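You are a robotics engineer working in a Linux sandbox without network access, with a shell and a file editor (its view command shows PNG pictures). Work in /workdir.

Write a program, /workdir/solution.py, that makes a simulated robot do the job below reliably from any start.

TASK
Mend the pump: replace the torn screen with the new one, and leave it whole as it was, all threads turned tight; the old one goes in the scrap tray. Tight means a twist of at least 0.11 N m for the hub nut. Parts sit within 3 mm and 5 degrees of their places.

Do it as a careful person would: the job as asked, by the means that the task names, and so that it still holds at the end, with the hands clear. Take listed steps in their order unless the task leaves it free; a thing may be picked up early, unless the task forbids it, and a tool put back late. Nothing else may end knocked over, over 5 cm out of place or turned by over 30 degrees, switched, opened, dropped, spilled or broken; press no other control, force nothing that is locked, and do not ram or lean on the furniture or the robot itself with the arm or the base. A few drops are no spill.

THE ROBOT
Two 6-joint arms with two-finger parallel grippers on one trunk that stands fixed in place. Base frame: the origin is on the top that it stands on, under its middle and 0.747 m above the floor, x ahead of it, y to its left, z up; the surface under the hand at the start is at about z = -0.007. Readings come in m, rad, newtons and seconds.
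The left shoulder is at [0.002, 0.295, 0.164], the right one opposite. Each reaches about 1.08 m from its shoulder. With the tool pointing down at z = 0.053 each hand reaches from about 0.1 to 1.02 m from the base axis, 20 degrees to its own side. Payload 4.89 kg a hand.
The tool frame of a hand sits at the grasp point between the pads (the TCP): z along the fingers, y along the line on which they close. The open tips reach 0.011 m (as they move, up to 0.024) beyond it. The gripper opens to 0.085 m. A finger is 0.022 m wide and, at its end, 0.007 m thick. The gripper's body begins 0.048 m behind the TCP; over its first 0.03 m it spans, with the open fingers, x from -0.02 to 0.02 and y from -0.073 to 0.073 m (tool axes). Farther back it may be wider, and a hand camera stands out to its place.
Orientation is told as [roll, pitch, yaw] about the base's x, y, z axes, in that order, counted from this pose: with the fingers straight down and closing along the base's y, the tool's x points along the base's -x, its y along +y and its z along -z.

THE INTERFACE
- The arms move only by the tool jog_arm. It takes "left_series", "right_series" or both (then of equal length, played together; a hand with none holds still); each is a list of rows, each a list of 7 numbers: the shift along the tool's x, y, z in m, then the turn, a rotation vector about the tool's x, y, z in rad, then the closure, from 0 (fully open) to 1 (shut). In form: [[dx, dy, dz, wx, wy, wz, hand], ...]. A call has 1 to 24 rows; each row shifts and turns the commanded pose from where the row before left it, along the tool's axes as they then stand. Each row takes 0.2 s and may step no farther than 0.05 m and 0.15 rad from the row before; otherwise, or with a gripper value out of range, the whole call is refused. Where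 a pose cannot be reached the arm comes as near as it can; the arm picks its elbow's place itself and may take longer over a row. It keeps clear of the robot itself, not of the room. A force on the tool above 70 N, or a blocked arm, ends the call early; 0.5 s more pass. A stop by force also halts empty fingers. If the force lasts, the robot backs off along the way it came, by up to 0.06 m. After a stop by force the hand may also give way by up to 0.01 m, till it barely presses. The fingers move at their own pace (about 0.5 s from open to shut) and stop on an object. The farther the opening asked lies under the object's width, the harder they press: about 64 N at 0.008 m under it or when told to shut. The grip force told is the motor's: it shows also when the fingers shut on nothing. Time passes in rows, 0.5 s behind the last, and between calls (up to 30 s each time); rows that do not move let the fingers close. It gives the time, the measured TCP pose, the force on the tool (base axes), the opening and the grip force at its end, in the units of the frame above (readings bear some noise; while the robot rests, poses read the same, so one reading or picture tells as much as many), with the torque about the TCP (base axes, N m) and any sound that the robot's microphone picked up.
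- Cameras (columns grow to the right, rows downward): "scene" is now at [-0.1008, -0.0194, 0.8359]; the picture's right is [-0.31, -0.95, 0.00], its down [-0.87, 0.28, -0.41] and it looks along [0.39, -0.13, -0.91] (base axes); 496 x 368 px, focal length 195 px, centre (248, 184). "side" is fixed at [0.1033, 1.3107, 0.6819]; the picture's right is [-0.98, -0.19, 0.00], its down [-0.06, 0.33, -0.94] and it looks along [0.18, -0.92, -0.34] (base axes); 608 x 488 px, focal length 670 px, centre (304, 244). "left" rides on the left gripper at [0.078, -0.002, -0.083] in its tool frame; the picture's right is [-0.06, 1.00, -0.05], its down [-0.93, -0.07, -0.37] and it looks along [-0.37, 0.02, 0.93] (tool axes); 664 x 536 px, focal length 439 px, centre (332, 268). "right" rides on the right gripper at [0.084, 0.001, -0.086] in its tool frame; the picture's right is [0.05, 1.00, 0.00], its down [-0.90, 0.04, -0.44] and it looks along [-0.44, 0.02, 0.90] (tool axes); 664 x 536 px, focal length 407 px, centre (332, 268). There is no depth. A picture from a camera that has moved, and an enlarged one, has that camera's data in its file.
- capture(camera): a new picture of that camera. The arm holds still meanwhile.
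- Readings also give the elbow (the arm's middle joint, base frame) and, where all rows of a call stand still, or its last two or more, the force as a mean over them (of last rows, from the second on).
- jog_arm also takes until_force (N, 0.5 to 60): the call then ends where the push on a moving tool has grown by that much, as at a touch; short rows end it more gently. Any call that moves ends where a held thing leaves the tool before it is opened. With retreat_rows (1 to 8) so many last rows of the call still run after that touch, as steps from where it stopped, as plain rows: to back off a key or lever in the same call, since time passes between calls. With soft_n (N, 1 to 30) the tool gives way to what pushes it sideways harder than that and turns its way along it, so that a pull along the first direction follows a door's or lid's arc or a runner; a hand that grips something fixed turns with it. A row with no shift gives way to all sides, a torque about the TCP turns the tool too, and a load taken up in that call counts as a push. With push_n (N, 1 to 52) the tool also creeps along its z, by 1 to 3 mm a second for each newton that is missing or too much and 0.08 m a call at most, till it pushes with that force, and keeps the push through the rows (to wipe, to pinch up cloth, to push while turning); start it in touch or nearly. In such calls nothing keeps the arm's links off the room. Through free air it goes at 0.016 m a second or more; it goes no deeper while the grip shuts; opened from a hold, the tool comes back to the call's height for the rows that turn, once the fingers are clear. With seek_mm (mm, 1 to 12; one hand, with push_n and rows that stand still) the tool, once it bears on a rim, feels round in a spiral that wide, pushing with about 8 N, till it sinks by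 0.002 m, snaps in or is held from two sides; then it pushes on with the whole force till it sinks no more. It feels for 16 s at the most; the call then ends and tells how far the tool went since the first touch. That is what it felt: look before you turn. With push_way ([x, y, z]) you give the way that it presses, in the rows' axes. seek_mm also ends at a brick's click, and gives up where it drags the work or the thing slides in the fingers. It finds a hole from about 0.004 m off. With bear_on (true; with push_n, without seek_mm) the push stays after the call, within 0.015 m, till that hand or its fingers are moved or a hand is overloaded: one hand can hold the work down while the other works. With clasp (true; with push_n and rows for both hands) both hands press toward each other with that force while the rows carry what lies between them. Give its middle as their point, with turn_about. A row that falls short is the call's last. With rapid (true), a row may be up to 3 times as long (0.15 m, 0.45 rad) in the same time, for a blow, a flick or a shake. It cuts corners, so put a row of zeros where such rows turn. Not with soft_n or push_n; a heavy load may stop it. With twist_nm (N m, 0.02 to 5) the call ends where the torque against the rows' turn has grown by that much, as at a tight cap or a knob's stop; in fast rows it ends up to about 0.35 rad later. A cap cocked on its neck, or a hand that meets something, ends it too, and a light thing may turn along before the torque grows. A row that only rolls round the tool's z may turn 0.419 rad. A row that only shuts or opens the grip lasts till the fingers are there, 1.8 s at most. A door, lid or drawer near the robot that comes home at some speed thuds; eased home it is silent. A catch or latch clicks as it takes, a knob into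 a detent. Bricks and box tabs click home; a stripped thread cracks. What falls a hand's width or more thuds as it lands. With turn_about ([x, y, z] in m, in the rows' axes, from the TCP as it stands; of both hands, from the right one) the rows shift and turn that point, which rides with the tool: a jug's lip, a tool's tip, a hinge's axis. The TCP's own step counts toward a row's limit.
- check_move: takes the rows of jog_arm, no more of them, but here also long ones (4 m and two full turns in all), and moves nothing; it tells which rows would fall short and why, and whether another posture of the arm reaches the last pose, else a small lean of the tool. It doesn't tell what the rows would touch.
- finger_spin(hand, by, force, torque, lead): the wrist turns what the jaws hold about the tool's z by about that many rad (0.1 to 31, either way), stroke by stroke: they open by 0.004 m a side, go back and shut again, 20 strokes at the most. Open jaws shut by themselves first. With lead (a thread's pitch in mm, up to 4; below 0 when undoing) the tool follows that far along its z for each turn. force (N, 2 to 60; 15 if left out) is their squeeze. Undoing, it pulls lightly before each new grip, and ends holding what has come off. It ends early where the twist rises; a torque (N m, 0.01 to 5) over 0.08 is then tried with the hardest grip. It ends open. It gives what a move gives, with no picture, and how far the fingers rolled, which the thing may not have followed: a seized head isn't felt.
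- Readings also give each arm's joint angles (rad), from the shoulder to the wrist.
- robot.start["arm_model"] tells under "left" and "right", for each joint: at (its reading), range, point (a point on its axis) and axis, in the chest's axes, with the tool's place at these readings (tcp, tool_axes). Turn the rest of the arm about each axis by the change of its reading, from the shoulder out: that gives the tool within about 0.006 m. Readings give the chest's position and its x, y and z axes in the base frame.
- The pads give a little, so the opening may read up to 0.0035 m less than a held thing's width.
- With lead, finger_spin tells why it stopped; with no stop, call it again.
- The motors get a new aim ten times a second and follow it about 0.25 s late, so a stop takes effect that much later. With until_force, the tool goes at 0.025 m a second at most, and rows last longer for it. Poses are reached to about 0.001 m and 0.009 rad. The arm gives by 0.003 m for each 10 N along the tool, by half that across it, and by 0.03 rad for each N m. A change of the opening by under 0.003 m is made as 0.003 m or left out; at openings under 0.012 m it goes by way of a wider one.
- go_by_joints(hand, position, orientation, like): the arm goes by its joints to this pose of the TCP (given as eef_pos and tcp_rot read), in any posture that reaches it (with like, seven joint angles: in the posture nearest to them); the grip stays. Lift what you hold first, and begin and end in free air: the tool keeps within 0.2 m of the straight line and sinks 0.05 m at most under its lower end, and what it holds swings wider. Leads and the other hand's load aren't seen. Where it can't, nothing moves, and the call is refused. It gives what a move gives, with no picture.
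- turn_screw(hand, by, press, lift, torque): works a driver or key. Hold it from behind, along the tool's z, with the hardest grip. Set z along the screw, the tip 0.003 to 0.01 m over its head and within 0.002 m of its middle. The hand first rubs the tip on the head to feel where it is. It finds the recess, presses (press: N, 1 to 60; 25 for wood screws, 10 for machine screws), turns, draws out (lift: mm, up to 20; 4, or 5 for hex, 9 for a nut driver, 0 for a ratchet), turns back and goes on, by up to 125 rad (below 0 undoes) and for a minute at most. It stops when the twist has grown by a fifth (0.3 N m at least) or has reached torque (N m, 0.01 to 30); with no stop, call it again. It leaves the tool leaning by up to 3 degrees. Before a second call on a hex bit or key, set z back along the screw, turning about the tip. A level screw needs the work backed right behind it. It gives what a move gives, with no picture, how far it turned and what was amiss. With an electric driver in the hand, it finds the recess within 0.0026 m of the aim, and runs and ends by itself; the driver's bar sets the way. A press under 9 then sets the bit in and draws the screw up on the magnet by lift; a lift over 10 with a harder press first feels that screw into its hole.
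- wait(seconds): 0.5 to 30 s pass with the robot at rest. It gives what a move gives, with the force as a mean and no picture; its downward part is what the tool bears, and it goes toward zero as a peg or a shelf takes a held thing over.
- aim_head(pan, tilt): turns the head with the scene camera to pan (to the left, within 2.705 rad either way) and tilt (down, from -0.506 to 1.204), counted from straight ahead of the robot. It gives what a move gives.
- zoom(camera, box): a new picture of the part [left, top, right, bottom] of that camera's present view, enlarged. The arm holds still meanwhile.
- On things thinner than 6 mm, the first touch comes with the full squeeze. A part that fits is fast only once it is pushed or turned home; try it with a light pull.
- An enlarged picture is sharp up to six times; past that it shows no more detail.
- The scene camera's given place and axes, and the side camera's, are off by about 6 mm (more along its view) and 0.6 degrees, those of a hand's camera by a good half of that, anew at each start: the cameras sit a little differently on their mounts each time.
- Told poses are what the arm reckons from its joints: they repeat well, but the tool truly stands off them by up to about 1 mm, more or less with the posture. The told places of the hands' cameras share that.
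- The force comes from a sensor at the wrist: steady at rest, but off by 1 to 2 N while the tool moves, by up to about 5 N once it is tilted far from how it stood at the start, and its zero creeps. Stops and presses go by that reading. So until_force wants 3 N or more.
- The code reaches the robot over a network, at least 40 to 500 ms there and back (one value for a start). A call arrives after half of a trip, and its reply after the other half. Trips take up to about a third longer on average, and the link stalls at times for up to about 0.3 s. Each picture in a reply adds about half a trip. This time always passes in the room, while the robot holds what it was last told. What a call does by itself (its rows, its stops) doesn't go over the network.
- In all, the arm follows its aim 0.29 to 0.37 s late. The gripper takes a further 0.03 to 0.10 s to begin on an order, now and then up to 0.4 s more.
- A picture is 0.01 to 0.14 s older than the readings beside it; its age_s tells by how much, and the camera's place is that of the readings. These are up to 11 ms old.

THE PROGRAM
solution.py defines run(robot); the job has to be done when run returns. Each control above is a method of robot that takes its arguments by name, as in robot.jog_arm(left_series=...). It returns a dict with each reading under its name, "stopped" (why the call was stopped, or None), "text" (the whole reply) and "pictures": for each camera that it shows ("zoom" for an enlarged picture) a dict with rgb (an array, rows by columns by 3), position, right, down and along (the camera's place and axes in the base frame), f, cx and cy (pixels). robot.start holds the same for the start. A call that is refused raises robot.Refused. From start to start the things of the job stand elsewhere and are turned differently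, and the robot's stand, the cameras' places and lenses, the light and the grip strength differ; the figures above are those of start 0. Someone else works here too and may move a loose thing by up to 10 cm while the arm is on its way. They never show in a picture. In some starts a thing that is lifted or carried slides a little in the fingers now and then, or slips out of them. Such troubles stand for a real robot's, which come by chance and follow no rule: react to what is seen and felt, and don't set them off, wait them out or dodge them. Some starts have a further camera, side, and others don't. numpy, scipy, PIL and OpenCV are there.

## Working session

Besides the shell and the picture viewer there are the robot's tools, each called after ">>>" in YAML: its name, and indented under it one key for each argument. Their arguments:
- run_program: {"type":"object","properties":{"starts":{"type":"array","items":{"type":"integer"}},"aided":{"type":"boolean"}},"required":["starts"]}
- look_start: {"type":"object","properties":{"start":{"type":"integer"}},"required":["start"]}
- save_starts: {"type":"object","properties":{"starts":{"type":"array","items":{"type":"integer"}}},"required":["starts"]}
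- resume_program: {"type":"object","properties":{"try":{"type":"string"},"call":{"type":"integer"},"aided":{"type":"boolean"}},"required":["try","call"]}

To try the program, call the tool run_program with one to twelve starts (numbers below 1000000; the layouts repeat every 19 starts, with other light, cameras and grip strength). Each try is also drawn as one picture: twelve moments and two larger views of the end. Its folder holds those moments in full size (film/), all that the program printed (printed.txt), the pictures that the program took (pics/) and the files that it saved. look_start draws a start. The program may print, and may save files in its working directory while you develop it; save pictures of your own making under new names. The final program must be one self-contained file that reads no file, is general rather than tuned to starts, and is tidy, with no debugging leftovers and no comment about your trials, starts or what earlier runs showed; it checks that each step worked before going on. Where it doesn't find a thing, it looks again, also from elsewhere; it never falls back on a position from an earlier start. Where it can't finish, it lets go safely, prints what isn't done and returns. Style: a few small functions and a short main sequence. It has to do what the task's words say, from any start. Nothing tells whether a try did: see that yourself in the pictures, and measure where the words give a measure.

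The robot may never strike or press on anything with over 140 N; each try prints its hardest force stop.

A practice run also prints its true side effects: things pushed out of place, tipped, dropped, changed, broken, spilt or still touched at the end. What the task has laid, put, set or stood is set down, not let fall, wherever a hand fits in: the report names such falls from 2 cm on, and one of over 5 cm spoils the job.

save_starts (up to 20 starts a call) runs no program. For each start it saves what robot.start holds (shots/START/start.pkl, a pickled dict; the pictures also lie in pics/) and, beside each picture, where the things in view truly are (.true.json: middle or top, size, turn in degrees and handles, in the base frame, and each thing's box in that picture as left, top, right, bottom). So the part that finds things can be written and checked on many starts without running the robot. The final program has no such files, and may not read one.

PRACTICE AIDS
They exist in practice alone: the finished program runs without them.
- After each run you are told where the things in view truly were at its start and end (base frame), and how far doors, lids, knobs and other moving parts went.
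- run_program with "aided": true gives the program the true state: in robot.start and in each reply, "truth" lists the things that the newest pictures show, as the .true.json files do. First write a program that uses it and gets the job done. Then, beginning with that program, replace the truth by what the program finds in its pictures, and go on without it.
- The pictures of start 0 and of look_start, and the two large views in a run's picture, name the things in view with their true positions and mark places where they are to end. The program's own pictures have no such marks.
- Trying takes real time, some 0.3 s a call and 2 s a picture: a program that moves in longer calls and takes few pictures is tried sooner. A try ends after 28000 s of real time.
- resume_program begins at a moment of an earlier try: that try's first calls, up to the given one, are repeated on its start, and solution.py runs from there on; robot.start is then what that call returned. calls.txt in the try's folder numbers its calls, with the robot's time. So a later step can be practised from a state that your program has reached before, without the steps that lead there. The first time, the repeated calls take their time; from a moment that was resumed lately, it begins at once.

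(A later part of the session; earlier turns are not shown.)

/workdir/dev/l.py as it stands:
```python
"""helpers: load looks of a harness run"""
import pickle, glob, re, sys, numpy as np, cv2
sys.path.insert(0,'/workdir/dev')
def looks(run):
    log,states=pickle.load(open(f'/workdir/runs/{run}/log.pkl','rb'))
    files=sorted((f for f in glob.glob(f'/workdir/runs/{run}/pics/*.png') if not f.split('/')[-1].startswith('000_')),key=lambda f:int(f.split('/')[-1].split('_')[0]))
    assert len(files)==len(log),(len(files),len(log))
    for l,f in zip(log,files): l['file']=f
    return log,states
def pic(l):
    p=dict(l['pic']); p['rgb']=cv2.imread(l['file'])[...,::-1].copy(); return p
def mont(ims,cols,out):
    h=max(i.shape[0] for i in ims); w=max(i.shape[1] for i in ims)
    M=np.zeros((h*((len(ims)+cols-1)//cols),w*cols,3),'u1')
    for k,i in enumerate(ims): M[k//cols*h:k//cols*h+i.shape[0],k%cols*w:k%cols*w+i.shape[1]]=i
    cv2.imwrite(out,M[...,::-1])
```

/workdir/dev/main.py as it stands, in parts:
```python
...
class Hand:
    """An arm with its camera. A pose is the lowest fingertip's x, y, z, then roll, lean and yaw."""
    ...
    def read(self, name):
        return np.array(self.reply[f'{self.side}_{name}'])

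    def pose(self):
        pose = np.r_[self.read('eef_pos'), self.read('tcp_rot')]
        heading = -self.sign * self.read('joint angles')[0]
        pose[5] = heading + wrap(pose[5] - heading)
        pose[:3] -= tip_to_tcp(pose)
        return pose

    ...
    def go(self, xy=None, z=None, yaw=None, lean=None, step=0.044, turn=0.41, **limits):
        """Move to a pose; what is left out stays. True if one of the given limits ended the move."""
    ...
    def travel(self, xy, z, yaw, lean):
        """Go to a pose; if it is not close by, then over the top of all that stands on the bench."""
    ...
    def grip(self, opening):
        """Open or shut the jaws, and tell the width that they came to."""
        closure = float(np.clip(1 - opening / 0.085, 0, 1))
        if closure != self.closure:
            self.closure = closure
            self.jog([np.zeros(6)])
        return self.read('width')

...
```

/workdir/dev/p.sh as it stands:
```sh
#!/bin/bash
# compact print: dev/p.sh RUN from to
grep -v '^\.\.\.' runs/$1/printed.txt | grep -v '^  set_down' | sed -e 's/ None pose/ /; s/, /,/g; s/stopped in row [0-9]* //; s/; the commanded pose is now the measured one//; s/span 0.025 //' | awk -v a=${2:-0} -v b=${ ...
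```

>>> run_program:
  starts: [1,2,3,4,5,6,7,9,10,11,12,13]
  aided: true

```text
start 1: the program ran to its end; ended at 725 s after 477 calls; force stops 0; side effects: none; picture: runs/018_start1/film.png
truly, at the start (base frame, m): pump housing middle [0.275, 0.004, 0.085], turned 128.0 degrees; new screen middle [0.203, -0.276, 0.008], turned -150.0 degrees; filter guard middle [0.275, 0.005, 0.093], turned 128.0 degrees; spray arm middle [0.275, 0.005, 0.129], turned 128.0 degrees; hub nut middle [0.275, 0.005, 0.151], turned -162.0 degrees; spindle cap middle [0.275, 0.005, 0.171], turned 128.0 degrees; torn screen middle [0.275, 0.005, 0.073], turned 128.0 degrees; scrap tray top [0.124, 0.187, 0.002], turned 94.0 degrees; honey jar middle [0.379, -0.256, 0.046], turned -110.0 degrees
truly, at the end (base frame, m): pump housing middle [0.275, 0.004, 0.085], turned 128.0 degrees; new screen middle [0.275, 0.005, 0.073], turned 99.0 degrees; filter guard middle [0.275, 0.005, 0.093], turned 128.0 degrees; bearing ring middle [0.422, 0.179, 0.006], turned 157.0 degrees; spray arm middle [0.351, 0.541, 0.009], turned -117.0 degrees; hub nut middle [0.37, 0.37, 0.006], turned 13.0 degrees; spindle cap middle [0.361, 0.26, 0.01], turned 163.0 degrees; torn screen middle [0.123, 0.187, 0.012], turned -173.0 degrees; scrap tray top [0.124, 0.187, 0.002], turned 94.0 degrees

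start 2: the program ran to its end; ended at 1059 s after 482 calls; force stops 0; side effects: none; picture: runs/018_start2/film.png
truly, at the start (base frame, m): pump housing middle [0.314, 0.101, 0.077], turned -83.0 degrees; new screen middle [0.237, -0.111, 0.007], turned 121.0 degrees; filter guard middle [0.313, 0.101, 0.086], turned -83.0 degrees; spray arm middle [0.313, 0.101, 0.119], turned -83.0 degrees; hub nut middle [0.313, 0.101, 0.137], turned -83.0 degrees; spindle cap middle [0.313, 0.101, 0.157], turned -83.0 degrees; torn screen middle [0.313, 0.101, 0.067], turned -83.0 degrees; scrap tray top [0.307, 0.382, 0.002], turned -97.0 degrees; leaflet middle [0.594, 0.241, 0.124], turned -95.0 degrees
truly, at the end (base frame, m): pump housing middle [0.313, 0.101, 0.077], turned -83.0 degrees; new screen middle [0.312, 0.101, 0.067], turned 61.0 degrees; filter guard middle [0.312, 0.101, 0.086], turned -82.0 degrees; spray arm middle [0.312, 0.101, 0.119], turned -84.0 degrees; hub nut middle [0.312, 0.101, 0.137], turned -72.0 degrees; spindle cap middle [0.312, 0.101, 0.157], turned -82.0 degrees; torn screen middle [0.304, 0.38, 0.011], turned 2.0 degrees; scrap tray top [0.307, 0.382, 0.002], turned -97.0 degrees

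start 3: the program ran to its end; ended at 401 s after 228 calls; force stops 0; side effects: none; picture: runs/018_start3/film.png
truly, at the start (base frame, m): pump housing middle [0.181, 0.167, 0.075], turned -76.0 degrees; new screen middle [0.343, 0.41, 0.008], turned 55.0 degrees; filter guard middle [0.18, 0.167, 0.083], turned -76.0 degrees; spray arm middle [0.18, 0.167, 0.115], turned -76.0 degrees; hub nut middle [0.18, 0.167, 0.132], turned -76.0 degrees; spindle cap middle [0.18, 0.167, 0.152], turned -76.0 degrees; torn screen middle [0.18, 0.167, 0.066], turned -76.0 degrees; scrap tray top [0.329, -0.032, 0.004], turned -94.0 degrees; leaflet middle [0.627, 0.364, 0.123], turned -101.0 degrees
truly, at the end (base frame, m): pump housing middle [0.181, 0.167, 0.075], turned -76.0 degrees; new screen middle [0.343, 0.41, 0.008], turned 55.0 degrees; filter guard middle [0.401, -0.38, 0.009], turned -16.0 degrees; bearing ring middle [0.531, -0.14, 0.006], turned -126.0 degrees; spray arm middle [0.33, -0.25, 0.009], turned -147.0 degrees; hub nut middle [0.46, -0.26, 0.007], turned -136.0 degrees; spindle cap middle [0.421, 0.28, 0.01], turned -33.0 degrees; torn screen middle [0.18, 0.167, 0.066], turned -76.0 degrees; scrap tray top [0.329, -0.032, 0.004], turned -94.0 degrees

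start 4: the program ran to its end; ended at 897 s after 509 calls; force stops 0; side effects: none; picture: runs/018_start4/film.png
truly, at the start (base frame, m): pump housing middle [0.192, 0.061, 0.077], turned -74.0 degrees; new screen middle [0.078, 0.261, 0.0], turned -19.0 degrees; filter guard middle [0.191, 0.061, 0.086], turned -74.0 degrees; bearing ring middle [0.191, 0.061, 0.104], turned -74.0 degrees; spray arm middle [0.191, 0.061, 0.122], turned -74.0 degrees; hub nut middle [0.191, 0.061, 0.143], turned -130.0 degrees; spindle cap middle [0.191, 0.061, 0.164], turned -74.0 degrees; torn screen middle [0.191, 0.061, 0.066], turned -74.0 degrees; scrap tray top [0.273, -0.133, -0.005], turned -92.0 degrees; leaflet middle [0.525, 0.204, 0.117], turned -72.0 degrees
truly, at the end (base frame, m): pump housing middle [0.192, 0.061, 0.077], turned -74.0 degrees; new screen middle [0.191, 0.06, 0.066], turned 1.0 degrees; filter guard middle [0.191, 0.061, 0.086], turned -74.0 degrees; bearing ring middle [0.191, 0.06, 0.104], turned -20.0 degrees; spray arm middle [0.191, 0.06, 0.122], turned -76.0 degrees; hub nut middle [0.191, 0.061, 0.141], turned 160.0 degrees; spindle cap middle [0.191, 0.061, 0.164], turned -85.0 degrees; torn screen middle [0.275, -0.131, 0.004], turned -10.0 degrees; scrap tray top [0.273, -0.133, -0.005], turned -92.0 degrees

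start 5: the program ran to its end; ended at 861 s after 510 calls; force stops 0; side effects: none; picture: runs/018_start5/film.png
truly, at the start (base frame, m): pump housing middle [0.289, 0.062, 0.076], turned -82.0 degrees; new screen middle [0.262, 0.293, 0.007], turned 145.0 degrees; filter guard middle [0.288, 0.062, 0.084], turned -82.0 degrees; spray arm middle [0.288, 0.062, 0.116], turned -82.0 degrees; hub nut middle [0.288, 0.062, 0.134], turned 9.0 degrees; spindle cap middle [0.288, 0.062, 0.154], turned -82.0 degrees; torn screen middle [0.288, 0.062, 0.066], turned -82.0 degrees; scrap tray top [0.181, -0.212, 0.002], turned -90.0 degrees; soda can middle [0.562, 0.424, 0.059], turned 76.0 degrees; leaflet middle [0.526, 0.04, 0.125], turned -80.0 degrees; honey jar middle [0.322, 0.482, 0.046], turned 118.0 degrees; instant noodle cup middle [0.39, -0.455, 0.048], turned 178.0 degrees
truly, at the end (base frame, m): pump housing middle [0.289, 0.062, 0.076], turned -82.0 degrees; new screen middle [0.289, 0.061, 0.066], turned 160.0 degrees; filter guard middle [0.288, 0.061, 0.084], turned -82.0 degrees; spray arm middle [0.288, 0.061, 0.116], turned -81.0 degrees; hub nut middle [0.288, 0.062, 0.134], turned 140.0 degrees; spindle cap middle [0.288, 0.062, 0.154], turned -82.0 degrees; torn screen middle [0.185, -0.213, 0.011], turned 6.0 degrees; scrap tray top [0.181, -0.212, 0.002], turned -90.0 degrees

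start 6: the program ran to its end; ended at 871 s after 495 calls; force stops 0; side effects: none; picture: runs/018_start6/film.png
truly, at the start (base frame, m): pump housing middle [0.154, 0.099, 0.07], turned -89.0 degrees; new screen middle [0.321, 0.325, 0.003], turned -47.0 degrees; filter guard middle [0.153, 0.099, 0.078], turned -89.0 degrees; spray arm middle [0.153, 0.099, 0.11], turned -89.0 degrees; torn screen middle [0.153, 0.099, 0.061], turned -89.0 degrees; scrap tray top [0.252, -0.121, -0.001], turned -82.0 degrees; leaflet middle [0.56, 0.138, 0.121], turned -77.0 degrees
truly, at the end (base frame, m): pump housing middle [0.152, 0.1, 0.07], turned -89.0 degrees; new screen middle [0.152, 0.1, 0.061], turned -161.0 degrees; filter guard middle [0.152, 0.1, 0.078], turned -89.0 degrees; spray arm middle [0.152, 0.1, 0.11], turned -90.0 degrees; spindle cap middle [0.151, 0.1, 0.147], turned -125.0 degrees; torn screen middle [0.253, -0.122, 0.007], turned 11.0 degrees; scrap tray top [0.252, -0.121, -0.001], turned -82.0 degrees

start 7: the program ran to its end; ended at 1066 s after 670 calls; force stops 0; side effects: none; picture: runs/018_start7/film.png
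truly, at the start (base frame, m): pump housing middle [0.225, 0.152, 0.083], turned -100.0 degrees; new screen middle [0.327, 0.367, 0.007], turned 142.0 degrees; filter guard middle [0.224, 0.153, 0.092], turned -100.0 degrees; spray arm middle [0.224, 0.153, 0.128], turned -100.0 degrees; hub nut middle [0.224, 0.153, 0.149], turned 88.0 degrees; spindle cap middle [0.224, 0.153, 0.17], turned -100.0 degrees; torn screen middle [0.224, 0.153, 0.072], turned -100.0 degrees; scrap tray top [0.232, -0.075, 0.002], turned -94.0 degrees; ketchup bottle middle [0.464, -0.083, 0.093], turned -114.0 degrees; leaflet middle [0.606, 0.227, 0.124], turned -101.0 degrees
truly, at the end (base frame, m): pump housing middle [0.223, 0.146, 0.083], turned -161.0 degrees; new screen middle [0.223, 0.146, 0.072], turned -14.0 degrees; filter guard middle [0.223, 0.147, 0.092], turned -152.0 degrees; spray arm middle [0.223, 0.147, 0.128], turned -155.0 degrees; hub nut middle [0.222, 0.147, 0.147], turned 150.0 degrees; torn screen middle [0.234, -0.074, 0.011], turned -4.0 degrees; scrap tray top [0.232, -0.075, 0.002], turned -94.0 degrees

start 9: the program ran to its end; ended at 906 s after 508 calls; force stops 0; side effects: none; picture: runs/018_start9/film.png
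truly, at the start (base frame, m): pump housing middle [0.264, -0.115, 0.084], turned -96.0 degrees; new screen middle [0.274, -0.34, 0.006], turned 175.0 degrees; filter guard middle [0.263, -0.115, 0.093], turned -96.0 degrees; spray arm middle [0.263, -0.115, 0.129], turned -96.0 degrees; hub nut middle [0.263, -0.115, 0.151], turned 63.0 degrees; spindle cap middle [0.263, -0.115, 0.172], turned -96.0 degrees; torn screen middle [0.263, -0.115, 0.073], turned -96.0 degrees; scrap tray top [0.214, 0.141, 0.001], turned -82.0 degrees; leaflet middle [0.552, -0.117, 0.126], turned -66.0 degrees; instant noodle cup middle [0.586, -0.455, 0.047], turned -58.0 degrees
truly, at the end (base frame, m): pump housing middle [0.264, -0.115, 0.084], turned -96.0 degrees; new screen middle [0.262, -0.115, 0.073], turned -118.0 degrees; filter guard middle [0.262, -0.115, 0.093], turned -96.0 degrees; spray arm middle [0.262, -0.115, 0.129], turned -97.0 degrees; hub nut middle [0.263, -0.115, 0.149], turned 93.0 degrees; spindle cap middle [0.419, -0.28, 0.008], turned -132.0 degrees; torn screen middle [0.217, 0.141, 0.01], turned -151.0 degrees; scrap tray top [0.214, 0.141, 0.001], turned -82.0 degrees

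start 10: the program ran to its end; ended at 986 s after 545 calls; force stops 0; side effects: none; picture: runs/018_start10/film.png
truly, at the start (base frame, m): pump housing middle [0.337, 0.184, 0.082], turned -78.0 degrees; new screen middle [0.388, 0.402, 0.005], turned 133.0 degrees; filter guard middle [0.336, 0.184, 0.091], turned -78.0 degrees; spray arm middle [0.336, 0.184, 0.127], turned -78.0 degrees; hub nut middle [0.336, 0.184, 0.149], turned -134.0 degrees; spindle cap middle [0.336, 0.184, 0.169], turned -78.0 degrees; torn screen middle [0.336, 0.184, 0.071], turned -78.0 degrees; scrap tray top [0.244, -0.046, 0.0], turned -99.0 degrees; leaflet middle [0.614, 0.186, 0.13], turned -95.0 degrees; scrap tray middle [0.244, -0.046, 0.008], turned -99.0 degrees; chickpeas can middle [0.428, -0.246, 0.051], turned -88.0 degrees
truly, at the end (base frame, m): pump housing middle [0.337, 0.185, 0.082], turned -78.0 degrees; new screen middle [0.336, 0.185, 0.071], turned 13.0 degrees; filter guard middle [0.336, 0.185, 0.091], turned -77.0 degrees; spray arm middle [0.336, 0.184, 0.127], turned -80.0 degrees; hub nut middle [0.336, 0.184, 0.147], turned 52.0 degrees; spindle cap middle [0.336, 0.184, 0.169], turned -75.0 degrees; torn screen middle [0.243, -0.048, 0.009], turned 14.0 degrees; scrap tray top [0.244, -0.046, 0.0], turned -99.0 degrees

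start 11: the program ran to its end; ended at 835 s after 482 calls; force stops 0; side effects: none; picture: runs/018_start11/film.png
truly, at the start (base frame, m): pump housing middle [0.389, 0.15, 0.078], turned -81.0 degrees; new screen middle [0.109, 0.222, 0.0], turned 29.0 degrees; filter guard middle [0.388, 0.149, 0.087], turned -81.0 degrees; spray arm middle [0.388, 0.149, 0.123], turned -81.0 degrees; hub nut middle [0.388, 0.149, 0.146], turned -101.0 degrees; spindle cap middle [0.388, 0.149, 0.166], turned -81.0 degrees; torn screen middle [0.388, 0.149, 0.067], turned -81.0 degrees; scrap tray top [0.277, -0.106, -0.005], turned -88.0 degrees; toilet paper roll middle [0.599, -0.119, 0.041], turned 123.0 degrees; leaflet middle [0.646, 0.247, 0.125], turned -93.0 degrees; applesauce jar middle [0.481, 0.572, 0.061], turned -177.0 degrees; scrap tray middle [0.277, -0.106, 0.003], turned -88.0 degrees
truly, at the end (base frame, m): pump housing middle [0.389, 0.15, 0.078], turned -80.0 degrees; new screen middle [0.387, 0.149, 0.067], turned 29.0 degrees; filter guard middle [0.387, 0.149, 0.087], turned -80.0 degrees; spray arm middle [0.387, 0.15, 0.123], turned -82.0 degrees; spindle cap middle [0.387, 0.15, 0.166], turned -80.0 degrees; torn screen middle [0.278, -0.106, 0.004], turned -7.0 degrees; scrap tray top [0.277, -0.106, -0.005], turned -88.0 degrees

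start 12: the program ran to its end; ended at 1187 s after 570 calls; force stops 0; side effects: none; picture: runs/018_start12/film.png
truly, at the start (base frame, m): pump housing middle [0.292, 0.032, 0.078], turned -106.0 degrees; new screen middle [0.375, 0.31, 0.005], turned -170.0 degrees; filter guard middle [0.291, 0.033, 0.086], turned -106.0 degrees; spray arm middle [0.291, 0.033, 0.121], turned -106.0 degrees; hub nut middle [0.291, 0.033, 0.141], turned -7.0 degrees; spindle cap middle [0.291, 0.033, 0.16], turned -106.0 degrees; torn screen middle [0.291, 0.033, 0.067], turned -106.0 degrees; scrap tray top [0.21, -0.155, 0.0], turned -98.0 degrees; applesauce jar middle [0.444, -0.243, 0.066], turned 64.0 degrees; cereal box middle [0.414, -0.492, 0.136], turned -150.0 degrees; leaflet middle [0.579, 0.088, 0.124], turned -97.0 degrees
truly, at the end (base frame, m): pump housing middle [0.292, 0.032, 0.078], turned -106.0 degrees; new screen middle [0.291, 0.033, 0.067], turned 76.0 degrees; filter guard middle [0.291, 0.032, 0.086], turned -151.0 degrees; spray arm middle [0.292, 0.032, 0.121], turned -107.0 degrees; hub nut middle [0.291, 0.032, 0.139], turned -123.0 degrees; spindle cap middle [0.291, 0.032, 0.16], turned -124.0 degrees; torn screen middle [0.211, -0.154, 0.009], turned -50.0 degrees; scrap tray top [0.21, -0.155, 0.0], turned -98.0 degrees; cereal box middle [0.414, -0.492, 0.136], turned -150.0 degrees

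start 13: the program crashed; ended at 172 s after 95 calls; force stops 3, the hardest at 92 N; side effects: wash cap is still touched; picture: runs/018_start13/film.png
truly, at the start (base frame, m): pump housing middle [0.283, -0.129, 0.071], turned -44.0 degrees; new screen middle [0.245, -0.36, 0.002], turned -174.0 degrees; filter guard middle [0.282, -0.13, 0.08], turned -44.0 degrees; spray arm middle [0.282, -0.13, 0.112], turned -44.0 degrees; hub nut middle [0.282, -0.13, 0.13], turned -44.0 degrees; spindle cap middle [0.282, -0.13, 0.151], turned -44.0 degrees; torn screen middle [0.282, -0.13, 0.061], turned -44.0 degrees; scrap tray top [0.257, 0.177, -0.003], turned -88.0 degrees; leaflet middle [0.509, -0.101, 0.126], turned -92.0 degrees; ketchup bottle middle [0.671, 0.242, 0.088], turned -175.0 degrees
truly, at the end (base frame, m): pump housing middle [0.283, -0.129, 0.071], turned -44.0 degrees; new screen middle [0.245, -0.36, 0.002], turned -174.0 degrees; filter guard middle [0.282, -0.13, 0.08], turned -45.0 degrees; spray arm middle [0.282, -0.13, 0.112], turned -45.0 degrees; hub nut middle [0.282, -0.13, 0.13], turned -44.0 degrees; spindle cap middle [0.111, -0.131, 0.003], turned -17.0 degrees; torn screen middle [0.282, -0.13, 0.061], turned -44.0 degrees; scrap tray top [0.257, 0.177, -0.003], turned -88.0 degrees; scrap tray middle [0.257, 0.177, 0.005], turned -88.0 degrees; leaflet middle [0.509, -0.101, 0.126], turned -92.0 degrees
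                                                                                                                                                                                                                                                                                                                                                                                                                                                                                                                                                                                                                                                                                                                                                                                                                                                                                                                                                                                                                                                                                                                                                                                                                                                                                                                                                                                                                                                                                             
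Traceback (most recent call last):
  File "solution.py", line 869, in run
    try: _run(_Robot(robot))
         ~~~~^^^^^^^^^^^^^^^
  File "solution.py", line 774, in run
    bench.rest(hand)
    ~~~~~~~~~~^^^^^^
  File "solution.py", line 319, in rest
    hand.travel(self.resting_place(hand), 0.5, 0, 0.1)
    ~~~~~~~~~~~^^^^^^^^^^^^^^^^^^^^^^^^^^^^^^^^^^^^^^^
  File "solution.py", line 267, in travel
    self.go(z=TRAVEL)
    ~~~~~~~^^^^^^^^^^
  File "solution.py", line 247, in go
    stopped = self.jog(self.rows_to(goal, step, turn), **limits)
  File "solution.py", line 223, in jog
    raise Trouble(stop or f'the {self.side} hand cannot reach its goal')
<run_path>.Trouble: stopped in row 1 (right hand): the force on the tool passed its limit at 70 N (the readings are from after the stop); the commanded pose is now the measured one
```

```bash
cd /workdir && cat > dev/s.sh <<'EOF'
#!/bin/bash
# summary of a run number
for d in $(ls -d runs/$1_start* | sort -t t -k3 -n); do echo "### $d"; grep -E '^[A-Za-z]|!!|thud|crack|STOP|out of reach' $d/printed.txt | grep -vE 'sank and bears|^END' | sed -e 's/, /,/g; s/stopped in row [0-9]* //; s/; the commanded pose is now the measured one//; s/approached as far as the arm can: row [0-9]*//' | cut -c1-${2:-190}; done
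EOF
chmod +x dev/s.sh; dev/s.sh 018
```

```text
### runs/018_start1
ring: the ring is not to be seen
ring: the ring is not to be seen
ring: the ring is not to be seen
ring: the ring is not to be seen
ring: the ring is not to be seen
Stopped because the ring is not to be seen. Not done: refit the ring,refit the spray arm,screw on the nut,press on the cap.
FINAL housing moved 0.0 mm 0 deg; cap(270,-161.9,35,0) nut(378,-142.4,-115,0) spray arm(542,-120.6,115,0) ring(229,-105.8,29,0) guard(1,0.7,0,0) new screen(1,1.2,-29,0)
### runs/018_start2
nut: the nut sticks on the spindle
   !! SLID 276 new screen [ 2.2  0.7 -0.6  0. ] ([0.312,0.101,0.067],61.0,0,0.058) tcp z 0.0912
The pump is mended.
FINAL housing moved 1.0 mm 0 deg; cap(1,-0.7,1,0) nut(1,-0.6,11,0) spray arm(1,-0.5,-1,0) ring(1,-0.8,-10,0) guard(1,0.0,1,0) new screen(1,0.1,144,0)
### runs/018_start3
   | 223 right hand out of reach, (row 11: the arm would meet the other arm; short by 0.009 m and 0.017 rad)
torn screen: the right hand cannot reach its goal
   | 224 right hand out of reach, (row 1: the arm would meet the other arm; short by 0.025 m and 0.035 rad)
torn screen: the right hand cannot reach its goal
   | 225 right hand out of reach, (row 1: the arm would meet the other arm; short by 0.025 m and 0.052 rad)
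torn screen: the right hand cannot reach its goal
   | 226 right hand out of reach, (row 1: the arm would meet the other arm; short by 0.025 m and 0.052 rad)
torn screen: the right hand cannot reach its goal
   | 227 right hand out of reach, (row 1: the arm would meet the other arm; short by 0.025 m and 0.052 rad)
torn screen: the right hand cannot reach its goal
Stopped because the right hand cannot reach its goal. Not done: scrap the torn screen,refit the new screen,refit the guard,refit the ring,refit the spray arm,screw on the nut,press on the ca
FINAL housing moved 0.0 mm 0 deg; cap(265,-142.2,43,0) nut(510,-125.0,-60,0) spray arm(443,-105.9,-71,0) ring(466,-92.9,-50,0) guard(590,-74.0,60,0) new screen(292,-56.9,131,0)
### runs/018_start4
   !! SLID 253 new screen [-0.2 -0.1  0.2  3. ] ([0.077,0.262,0.311],-18.0,3,0.297) tcp z 0.3364
   !! SLID 258 new screen [-0.4  0.9  0.8 -3. ] ([0.191,0.061,0.067],1.0,0,0.056) tcp z 0.0916
   !! MOVED 293 bearing ring [0.31,0.24,-0.002] -> [0.248,0.216,-0.002] -44.0 0
ring: the jaws did not shut on the ring
   !! SLID 368 nut [ 0.2 -0.   3.8  1. ] ([0.188,0.062,0.317],-22.0,1,0.308) tcp z 0.3338
The pump is mended.
FINAL housing moved 0.0 mm 0 deg; cap(1,0.1,-11,0) nut(1,0.6,-126,0) spray arm(1,-0.6,-2,0) ring(1,0.2,54,0) guard(1,-0.3,0,0) new screen(1,0.2,75,0)
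### runs/018_start5
   !! MOVED 248 new screen [0.262,0.293,0.007] -> [0.199,0.327,0.007] 145.0 0
new screen: the jaws did not shut on the new screen
The pump is mended.
FINAL housing moved 0.0 mm 0 deg; cap(1,0.1,0,0) nut(1,0.7,-138,0) spray arm(1,0.3,1,0) ring(1,-0.3,1,0) guard(1,0.0,0,0) new screen(1,0.6,-118,0)
### runs/018_start6
The pump is mended.
FINAL housing moved 2.2 mm 0 deg; cap(1,-0.2,-36,0) nut(1,-0.0,167,0) spray arm(0,0.1,-1,0) ring(1,0.1,0,0) guard(0,-0.0,0,0) new screen(0,0.1,-72,0)
### runs/018_start7
   !! SLID 265 new screen [ 0.3 -0.6 -0.4  3. ] ([0.222,0.156,0.148],44.0,3,0.135) tcp z 0.1731
   !! SLID 271 new screen [-0.1  0.4  0.2 -3. ] ([0.224,0.153,0.072],46.0,0,0.063) tcp z 0.0969
nut: the nut binds before it is home
nut: the nut binds before it is home
   !! SLID 594 nut [2.8 0.5 1.  0. ] ([0.223,0.148,0.147],168.0,0,0.139) tcp z 0.1719
   !! SLID 603 nut [ 3.3 -0.8 -0.2  0. ] ([0.222,0.146,0.147],167.0,0,0.14) tcp z 0.1721
nut: the nut binds before it is home
nut: the nut binds before it is home
nut: the nut binds before it is home
Stopped because the nut binds before it is home. Not done: screw on the nut,press on the cap.
FINAL housing moved 6.3 mm -61 deg; cap(255,-161.0,100,0) nut(1,-0.6,-49,0) spray arm(1,-0.9,6,0) ring(8,-0.2,109,0) guard(1,0.2,9,0) new screen(0,0.6,147,0)
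### runs/018_start9
nut: the nut binds before it is home
nut: the nut binds before it is home
nut: the nut binds before it is home
nut: the nut binds before it is home
nut: the nut binds before it is home
Stopped because the nut binds before it is home. Not done: screw on the nut,press on the cap.
FINAL housing moved 0.0 mm 0 deg; cap(226,-163.8,-36,0) nut(1,-0.1,-171,0) spray arm(2,-0.0,-1,0) ring(2,0.0,-48,0) guard(2,-0.3,0,0) new screen(2,0.5,-22,0)
### runs/018_start10
   !! SLID 280 guard [ 0.6  0.6 -2.2  2. ] ([0.338,0.184,0.31],-78.0,2,0.296) tcp z 0.3366
nut: the nut binds before it is home
nut: the nut binds before it is home
nut: the nut binds before it is home
The pump is mended.
FINAL housing moved 1.0 mm 0 deg; cap(1,-0.9,3,0) nut(1,-0.2,130,0) spray arm(1,-1.3,-2,0) ring(1,-0.4,23,0) guard(1,-0.8,1,0) new screen(1,-0.2,91,0)
### runs/018_start11
The pump is mended.
FINAL housing moved 0.0 mm 1 deg; cap(2,0.2,0,0) nut(2,-0.1,-10,0) spray arm(2,-0.0,-2,0) ring(2,0.0,0,0) guard(2,-0.3,0,0) new screen(2,0.5,109,0)
### runs/018_start12
   !! SLID 167 spray arm [-0.9 -0.7 -2.6  0. ] ([0.34,0.6,0.313],17.0,0,0.303) tcp z 0.3325
   !! SLID 329 spray arm [ -0.3  -6.5 -93.8   0. ] ([0.342,0.594,0.006],14.0,0,-0.004) tcp z 0.1168
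   | STOP 329 (left hand): the held thing left the tool
spray arm: (left hand): the held thing left the tool
   !! SLID 385 nut [ 0.4 -0.7  5.4  1. ] ([0.291,0.034,0.318],112.0,1,0.311) tcp z 0.3341
   !! SLID 555 cap [0.3 0.5 4.1 0. ] ([0.292,0.032,0.162],-124.0,0,0.151) tcp z 0.1739
The pump is mended.
FINAL housing moved 0.0 mm 0 deg; cap(1,-0.4,-18,0) nut(1,0.2,-17,0) spray arm(0,-0.0,-1,0) ring(1,-0.8,0,0) guard(1,-0.4,-45,0) new screen(1,0.2,-178,0)
### runs/018_start13
   | STOP 89 (right hand): the force on the tool passed its limit at 70 N (the readings are from after the stop)
cap: (right hand): the force on the tool passed its limit at 70 N (the readings are from after the stop)
   | STOP 94 (right hand): the force on the tool passed its limit at 92 N (the readings are from after the stop)
Stopped because (right hand): the force on the tool passed its limit at 92 N (the readings are from after the stop). Not done: pull off the cap,unscrew the nut,take off the spray arm,take of
   | STOP 95 (right hand): the force on the tool passed its limit at 70 N (the readings are from after the stop)
FINAL housing moved 0.0 mm 0 deg; cap(172,-147.8,27,0) nut(1,0.0,0,0) spray arm(1,-0.1,-1,0) guard(1,0.0,-1,0) new screen(234,-59.1,-130,0)
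Traceback (most recent call last):
```

```bash
cd /workdir && dev/p.sh 018_start13 64 ; dev/p.sh 018_start1 300 345 | head -30; grep spare_place runs/018_start1/printed.txt; dev/p.sh 018_start3 210 224
```

```text
     match 68 cap score 0.56 (0.2815,-0.1295) err mm (-0.5+0.5j) dz -0.7
    feel 71  right False pose [0.2818,-0.1291,0.1417,0.0,0.005,0.918] F [0.4,-0.1,0.2] Tz 0.01 w 0.037 0.0 
  grasp 72 cap right  [0.2818,-0.129,0.1419,0.001,0.004,0.918] F [0.4,0.0,0.8] Tz 0.01 w 0.0208 85.1 ([0.282,-0.13,0.151],-45.0,0,0.141)
    feel 77  left True pose [0.3275,-0.0858,0.0737,0.002,0.805,1.129] F [0.6,-2.8,3.8] Tz -0.13 w 0.0 66.9 
   | 80 heard: pop
    feel 85  right False pose [0.2818,-0.129,0.1592,0.0,0.004,0.918] F [0.4,-0.1,-0.6] Tz -0.02 w 0.0208 84.9 
  lift 86 cap right  [0.282,-0.129,0.3094,0.0,0.005,0.916] F [0.4,0.1,-0.5] Tz -0.04 w 0.0208 84.6 ([0.282,-0.13,0.318],-45.0,0,0.308)
  spare_place 86 cap right cost 2.81 (0.1100,-0.1300) 1.4
   | STOP 89 (right hand): the force on the tool passed its limit at 70 N (the readings are from after the stop)
cap: (right hand): the force on the tool passed its limit at 70 N (the readings are from after the stop)
  spare_place 91 cap right cost 2.81 (0.1100,-0.1300) 1.4
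   | STOP 94 (right hand): the force on the tool passed its limit at 92 N (the readings are from after the stop)
Stopped because (right hand): the force on the tool passed its limit at 92 N (the readings are from after the stop). Not done: pull off the cap,unscrew the nut,take off the spray arm,take off the ring,take off the guard,
   | STOP 95 (right hand): the force on the tool passed its limit at 70 N (the readings are from after the stop)
FINAL housing moved 0.0 mm 0 deg; cap(172,-147.8,27,0) nut(1,0.0,0,0) spray arm(1,-0.1,-1,0) guard(1,0.0,-1,0) new screen(234,-59.1,-130,0)
END t 171.9
                                                                                                                                                                                                                            
Traceback (most recent call last):
  File "solution.py",line 869,in run
    try: _run(_Robot(robot))
         ~~~~^^^^^^^^^^^^^^^
  File "solution.py",line 774,in run
    bench.rest(hand)
    ~~~~~~~~~~^^^^^^
  File "solution.py",line 319,in rest
    hand.travel(self.resting_place(hand),0.5,0,0.1)
    ~~~~~~~~~~~^^^^^^^^^^^^^^^^^^^^^^^^^^^^^^^^^^^^^^^
  File "solution.py",line 267,in travel
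    self.go(z=TRAVEL)
    ~~~~~~~^^^^^^^^^^
  File "solution.py",line 247,in go
    stopped = self.jog(self.rows_to(goal,step,turn),**limits)
  File "solution.py",line 223,in jog
    raise Trouble(stop or f'the {self.side} hand cannot reach its goal')
<run_path>.Trouble: (right hand): the force on the tool passed its limit at 70 N (the readings are from after the stop)
     match 302 ring span 0.17 score 0.92 (0.4210,0.1790) err mm (-1-0j) dz 0.4
     match 305 ring score 0.23 (0.4126,0.1846) err mm (-9.4+5.6j) dz 0.4
     match 308 ring span 0.17 score 0.91 (0.4211,0.1787) err mm (-0.9-0.3j) dz 0.4
     match 312 ring score 0.22 (0.4125,0.1846) err mm (-9.5+5.6j) dz 0.4
     match 315 ring span 0.17 score 0.92 (0.4210,0.1789) err mm (-1-0.1j) dz 0.4
     match 318 ring score 0.23 (0.4128,0.1846) err mm (-9.2+5.6j) dz 0.4
     match 321 ring span 0.17 score 0.92 (0.4209,0.1788) err mm (-1.1-0.2j) dz 0.4
ring: the ring is not to be seen
     match 326 guard score 0.71 (0.2746,0.0051) err mm (-0.4+0.1j) dz -0.0
     turn guard 16.2 err 0.7
     match 331 ring score 0.22 (0.4128,0.1848) err mm (-9.2+5.8j) dz 0.4
     match 334 ring span 0.17 score 0.91 (0.4209,0.1791) err mm (-1.1+0.1j) dz 0.4
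     match 337 ring score 0.22 (0.4127,0.1846) err mm (-9.3+5.6j) dz 0.4
     match 340 ring span 0.17 score 0.91 (0.4210,0.1790) err mm (-1+0j) dz 0.4
     match 343 ring score 0.22 (0.4128,0.1846) err mm (-9.2+5.6j) dz 0.4
  spare_place 34 cap left cost 0.09 (0.3600,0.2500) -0.52
  spare_place 88 cap left cost 0.09 (0.3600,0.2600) -0.49
  spare_place 94 nut left cost 0.25 (0.3700,0.3700) -0.16
  spare_place 94 nut right cost 0.37 (0.5000,-0.5300) -0.24
  spare_place 138 nut left cost 0.25 (0.3700,0.3700) -0.16
  spare_place 144 spray arm left cost 0.51 (0.3500,0.5400) 1.09
  spare_place 144 spray arm right cost 0.58 (0.5000,-0.5200) -1.27
  spare_place 156 spray arm left cost 0.51 (0.3500,0.5400) 1.09
  spare_place 162 ring left cost 0.28 (0.4200,0.1800) -0.59
  spare_place 162 ring right cost 0.37 (0.5000,-0.5300) -0.24
  spare_place 175 ring left cost 0.28 (0.4200,0.1800) -0.59
  spare_place 181 guard left cost 1.37 (0.2400,0.5800) -0.32
  spare_place 181 guard right cost 0.32 (0.3900,-0.4300) -0.03
  spare_place 196 guard right cost 0.32 (0.3900,-0.4300) -0.03
    feel 212  right False pose [0.18,0.1678,0.0819,0.003,0.548,-0.939] F [-0.9,0.4,-0.3] Tz -0.03 w 0.0496 0.0 
  grasp 213 guard right  [0.1801,0.1678,0.082,0.003,0.548,-0.939] F [-0.8,0.6,-0.6] Tz -0.01 w 0.0325 42.8 ([0.18,0.167,0.083],-76.0,0,0.074)
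    feel 214  right False pose [0.1794,0.168,0.1659,0.003,0.546,-0.939] F [-0.8,-0.4,-1.9] Tz -0.08 w 0.0325 42.4 
  lift 215 guard right  [0.1787,0.1674,0.3095,0.003,0.546,-0.939] F [-0.1,-0.4,-1.4] Tz -0.02 w 0.0325 42.5 ([0.179,0.167,0.311],-76.0,0,0.302)
  spare_place 215 guard right cost 0.28 (0.4000,-0.3800) 0.12
    feel 219  right True pose [0.4005,-0.3801,0.0074,0.0,0.548,0.115] F [0.7,-0.8,1.2] Tz -0.05 w 0.0325 42.5 
  let_go 221 guard right  [0.4001,-0.38,0.0508,0.0,0.548,0.115] F [-0.8,0.2,-0.9] Tz 0.01 w 0.0496 0.1 ([0.401,-0.38,0.009],-16.0,0,0.0)
== call 221 t 389.9 scrap ('torn screen',)
   | 223 right hand out of reach,approached as far as the arm can: row 11 (row 11: the arm would meet the other arm; short by 0.009 m and 0.017 rad)
torn screen: the right hand cannot reach its goal
   | 224 right hand out of reach,approached as far as the arm can: row 1 (row 1: the arm would meet the other arm; short by 0.025 m and 0.035 rad)
torn screen: the right hand cannot reach its goal
```

View /workdir/runs/018_start13/film.png

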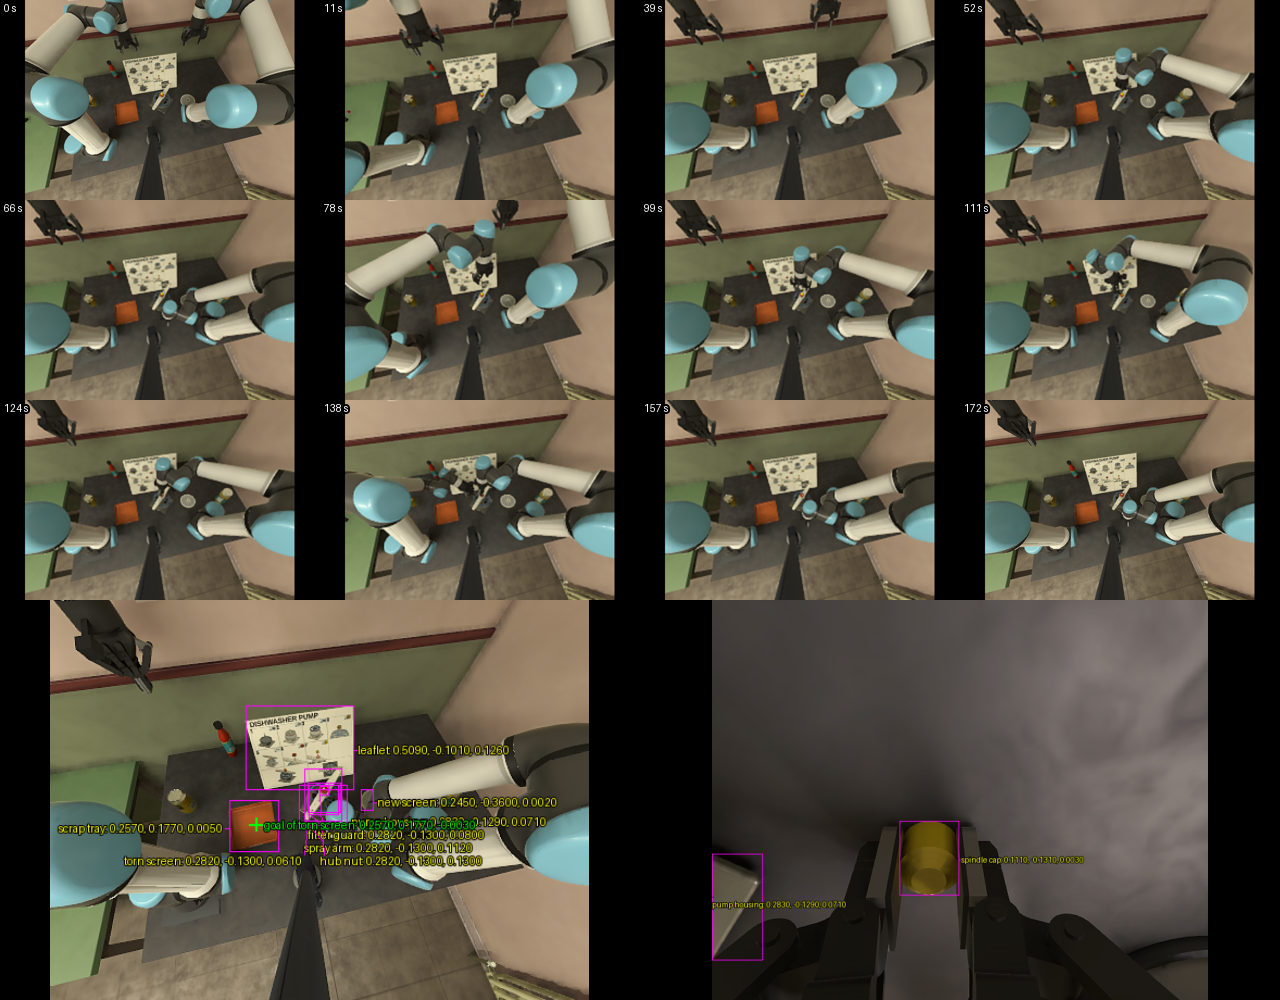

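```bash
cd /workdir && dev/p.sh 018_start13 0 64 | grep -v match; grep -n STOP runs/018_start13/printed.txt; sed -n '34,42p;86,96p' runs/018_start13/calls.txt; ls runs/018_start13 runs/018_start13/film; python - <<'EOF'
import sys; sys.path.insert(0,'dev')
from l import *
log,_=looks('018_start1')
ims=[pic(l)['rgb'] for l in log if l['n'] in (302,305)]
ims.append(cv2.imread(sorted(glob.glob('runs/018_start13/film/*'))[-1])[...,::-1])
mont(ims,3,'m.png')
EOF
```

```text
  find_work 20   (0.2827,-0.1298) (0.2564,0.1753) z 0.0000 scale 1.005 cpu 13.1 ([0.283,-0.129,0.071],-44.0,0,-0.007) [0.154,0.156,0.157]
  search 20 new screen  (0.2460,-0.3583) ([0.245,-0.36,0.002],-174.0,0,-0.007)
  calibrate 29  right (0.2814,-0.1293) [-1.2 -2.3 -2.7] ([0.282,-0.13,0.151],-44.0,0,0.141)
  touch 33  right 0.16067704761531745 pose [0.2811,-0.1292,0.1905,0.0,0.002,2.312] F [-0.2,-0.2,-0.5] Tz -0.04 w 0.0 60.8 
  spare_place 33 cap right cost 2.80 (0.1100,-0.1300) 1.4
  touch 38  right -0.007300000000000001 pose [0.1099,-0.1298,0.0223,-0.002,-0.002,1.398] F [0.1,-0.1,-0.4] Tz -0.04 w 0.0 60.7 
  calibrate 50  left (0.2822,-0.1285) [-2.  -3.7 -0. ] ([0.282,-0.13,0.151],-44.0,0,0.141)
  calibrate 61  right (0.2813,-0.1294) [-1.6 -2.4  3.1] ([0.282,-0.13,0.151],-44.0,0,0.141)
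  search 61 new screen  (0.2445,-0.3591) ([0.245,-0.36,0.002],-174.0,0,-0.007)
     turn spray arm -46.0 err -2.0
  measure 63   (0.2813,-0.1294) (0.2564,0.1753) z -0.0073 scale 1.018 cpu 6.5 ([0.283,-0.129,0.071],-44.0,0,-0.007) [0.154,0.156,0.157]
== call 63 t 110.5 pull_off ('cap',)
30:   | STOP 89 stopped in row 11 (right hand): the force on the tool passed its limit at 70 N (the readings are from after the stop); the commanded pose is now the measured one
33:   | STOP 94 stopped in row 11 (right hand): the force on the tool passed its limit at 92 N (the readings are from after the stop); the commanded pose is now the measured one
35:   | STOP 95 stopped in row 1 (right hand): the force on the tool passed its limit at 70 N (the readings are from after the stop); the commanded pose is now the measured one
34 58.1 s jog_arm
35 60.3 s jog_arm
36 62.5 s jog_arm
37 66.2 s jog_arm
38 67.2 s jog_arm
39 69.4 s jog_arm
40 72.5 s jog_arm
41 73.6 s jog_arm
42 78.2 s jog_arm
86 150.0 s jog_arm
87 151.8 s jog_arm
88 154.0 s jog_arm
89 156.9 s jog_arm
90 162.5 s jog_arm
91 164.9 s jog_arm
92 167.1 s jog_arm
93 168.1 s jog_arm
94 171.1 s jog_arm
95 171.9 s jog_arm
runs/018_start13:
calls.txt
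film
film.png
log.pkl
pics
printed.txt
solution.py

runs/018_start13/film:
00_0s.png
01_11s.png
02_39s.png
03_52s.png
04_66s.png
05_78s.png
06_99s.png
07_111s.png
08_124s.png
09_138s.png
10_157s.png
11_172s.png
```

View /workdir/m.png

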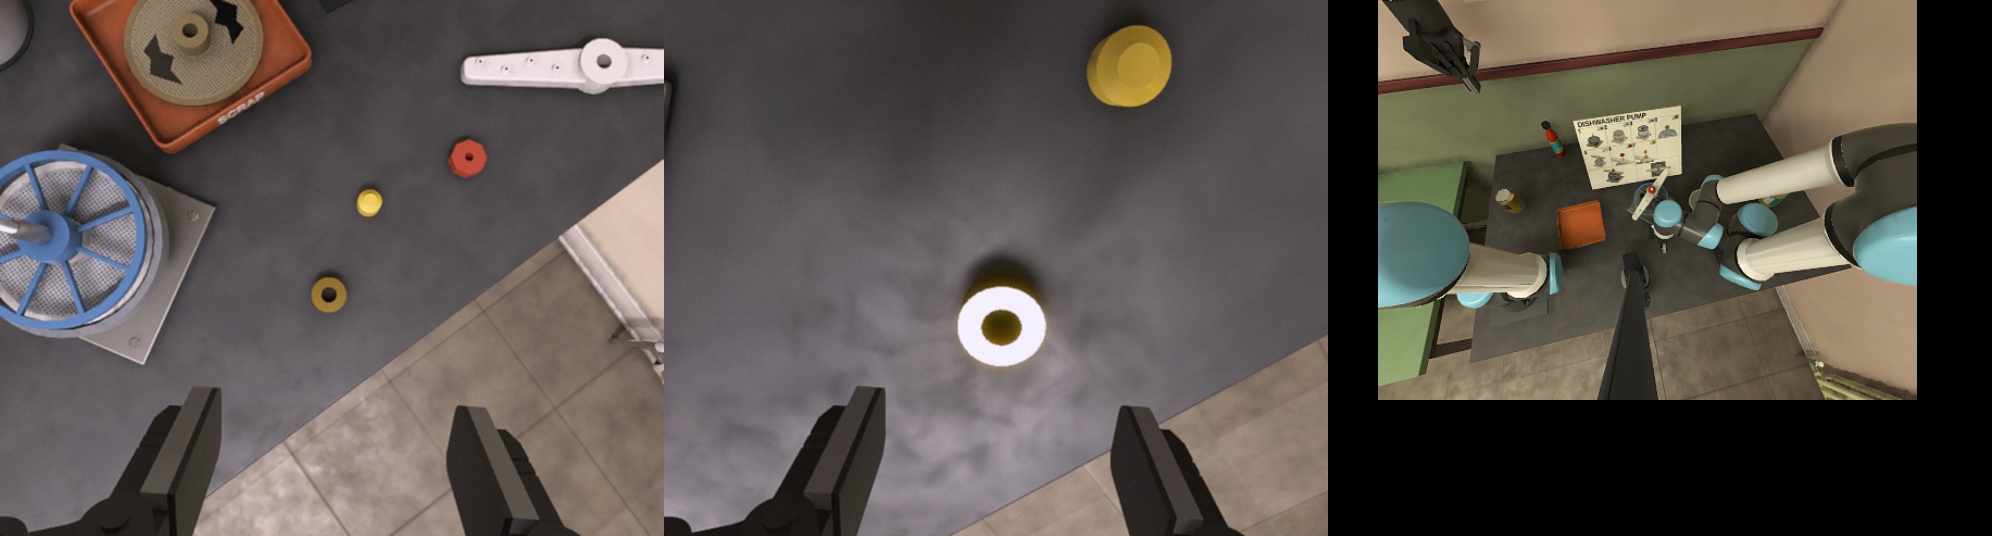

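```bash
cd /workdir && cat dev/main.py > solution.py && cat >> solution.py <<'EOF'


def run(robot):
    h=Hand(robot,'right'); h.closure=1.0
    def show(t): 
        c=[x for x in h.reply.get('truth',[]) if x['name']=='spindle cap']
        print(t,np.round(h.pose()[:3],4),h.read('contact_force'),h.read('torque'),h.read('width'),c and (c[0]['foot_top_z'][0],c[0]['tilt']))
    show('start')
    try:
        h.go(z=0.004,step=0.004); show('a')
        for z in (0.001,-0.002,-0.004,-0.006,-0.008,-0.010):
            h.go(z=z,step=0.001); show(z)
        h.go(z=0.03,step=0.005); show('up')
        for st in (0.002,0.003,0.005):
            print(h.go(z=-0.0133,step=st,until_force=5),h.reply['stopped'][:150]); show(st)
            h.go(z=0.0397,step=0.02); show('up')
    except Trouble as t: print(t); show('trouble'); print(h.reply['text'][:600])
EOF
```

```text
(no output)
```

>>> resume_program:
  try: "018_start13"
  call: 88
  aided: true

```text
start 13: the program ran to its end; ended at 164 s after 6 calls; force stops 1, the hardest at 71 N; side effects: wash cap is still touched; picture: runs/019_start13/film.png
truly, at the start (base frame, m): pump housing middle [0.283, -0.129, 0.071], turned -44.0 degrees; new screen middle [0.245, -0.36, 0.002], turned -174.0 degrees; filter guard middle [0.282, -0.13, 0.08], turned -44.0 degrees; spray arm middle [0.282, -0.13, 0.112], turned -44.0 degrees; hub nut middle [0.282, -0.13, 0.13], turned -44.0 degrees; spindle cap middle [0.282, -0.13, 0.151], turned -44.0 degrees; torn screen middle [0.282, -0.13, 0.061], turned -44.0 degrees; scrap tray top [0.257, 0.177, -0.003], turned -88.0 degrees; leaflet middle [0.509, -0.101, 0.126], turned -92.0 degrees; ketchup bottle middle [0.671, 0.242, 0.088], turned -175.0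 degrees
truly, at the end (base frame, m): pump housing middle [0.283, -0.129, 0.071], turned -44.0 degrees; new screen middle [0.245, -0.36, 0.002], turned -174.0 degrees; filter guard middle [0.282, -0.13, 0.08], turned -45.0 degrees; spray arm middle [0.282, -0.13, 0.112], turned -45.0 degrees; hub nut middle [0.282, -0.13, 0.13], turned -44.0 degrees; spindle cap middle [0.11, -0.131, 0.003], turned -17.0 degrees; torn screen middle [0.282, -0.13, 0.061], turned -44.0 degrees; scrap tray top [0.257, 0.177, -0.003], turned -88.0 degrees; scrap tray middle [0.257, 0.177, 0.005], turned -88.0 degrees; leaflet middle [0.509, -0.101, 0.126], turned -92.0 degrees
start [ 0.1099 -0.1298  0.0405] [ 0.3 -0.1  0.1] [ 0.02  0.04 -0.01] 0.0208 (0.039, 0)
a [ 0.1097 -0.1298  0.0041] [ 0.1 -0.2  0. ] [ 0.02  0.02 -0.02] 0.0208 (0.003, 0)
0.001 [ 0.11   -0.1298  0.0013] [ 0.2 -0.3  0.1] [ 0.05  0.01 -0.02] 0.0208 (0.0, 0)
-0.002 [ 0.1099 -0.1296 -0.0013] [ 0.4 -0.2  0. ] [0.03 0.03 0.  ] 0.0208 (-0.003, 0)
-0.004 [ 0.1098 -0.1296 -0.0034] [ 0.2 -0.4  0.1] [0.05 0.03 0.  ] 0.0208 (-0.005, 0)
-0.006 [ 0.1098 -0.1296 -0.0057] [ 0.1 -0.2  0. ] [0.04 0.   0.01] 0.0208 (-0.007, 0)
stopped in row 3 (right hand): the force on the tool passed its limit at 71 N (the readings are from after the stop); the commanded pose is now the measured one
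trouble [ 0.1097 -0.1298 -0.0063] [-4.2 -7.  19.7] [0.07 0.07 0.02] 0.0208 (-0.007, 0)
clock: 164.3
left_eef_pos: [0.4429, 0.2705, 0.5232]
left_tcp_rot: [-0.002, 0.103, 0.0]
left_contact_force: [0.0, -1.4, 0.7]
left_torque: [0.17, -0.02, -0.02]
left_width: 0.0
left_grasp_force: 66.9
left_joint angles: [0.035, -0.073, 0.0, 1.148, 0.972, 1.564, 0.035]
left_elbow: [0.0281, 0.4141, 0.588]
right_eef_pos: [0.1097, -0.1298, 0.0175]
right_tcp_rot: [0.0, 0.003, 1.4]
right_contact_force: [-4.2, -7.0, 19.7]
right_torque: [0.07, 0.07, 0.02]
right_width: 0.0208
right_grasp_force: 85.0
right_joint angles: [0.93, -0.131, 0.0, 2.681, 2.546, 1.573, -0.469]
right_elbow: [0.021, -0.4601, 0.5851]
r
```

```bash
cd /workdir && cat dev/main.py > solution.py && cat >> solution.py <<'EOF'


def run(robot):
    h=Hand(robot,'right'); h.closure=1.0
    def show(t): 
        c=[x for x in h.reply.get('truth',[]) if x['name']=='spindle cap']
        print(t,np.round(h.pose()[2],4),h.read('contact_force'),h.read('width'),h.read('grasp_force'),c and (c[0]['foot_top_z'][0],c[0]['tilt']))
    for op in (0.018,0.015,0.0):
      try:
        h.grip(op); show('grip')
        for st in (0.005,):
            print(h.go(z=-0.0133,step=st,until_force=5),h.reply['stopped'][:90]); show(st)
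            h.go(z=h.aim[2]-0.003,step=0.001); show('press')
            h.go(z=0.03,step=0.01)
      except Trouble as t:
        print(str(t)[30:85]); show('trouble')
        for i in range(2):
            h.reply=robot.wait(seconds=0.5); show('wait')
        try: h.go(z=0.03,step=0.005)
        except Trouble: print('again'); h.go(z=0.03,step=0.005)
    h.travel(0.33+0.02j,0.03,1.0,0); show('far')
    try: print(h.go(z=-0.0133,step=0.005,until_force=5)); show('far')
    except Trouble as t: print(str(t)[30:85]); show('trouble')
EOF
```

```text
(no output)
```

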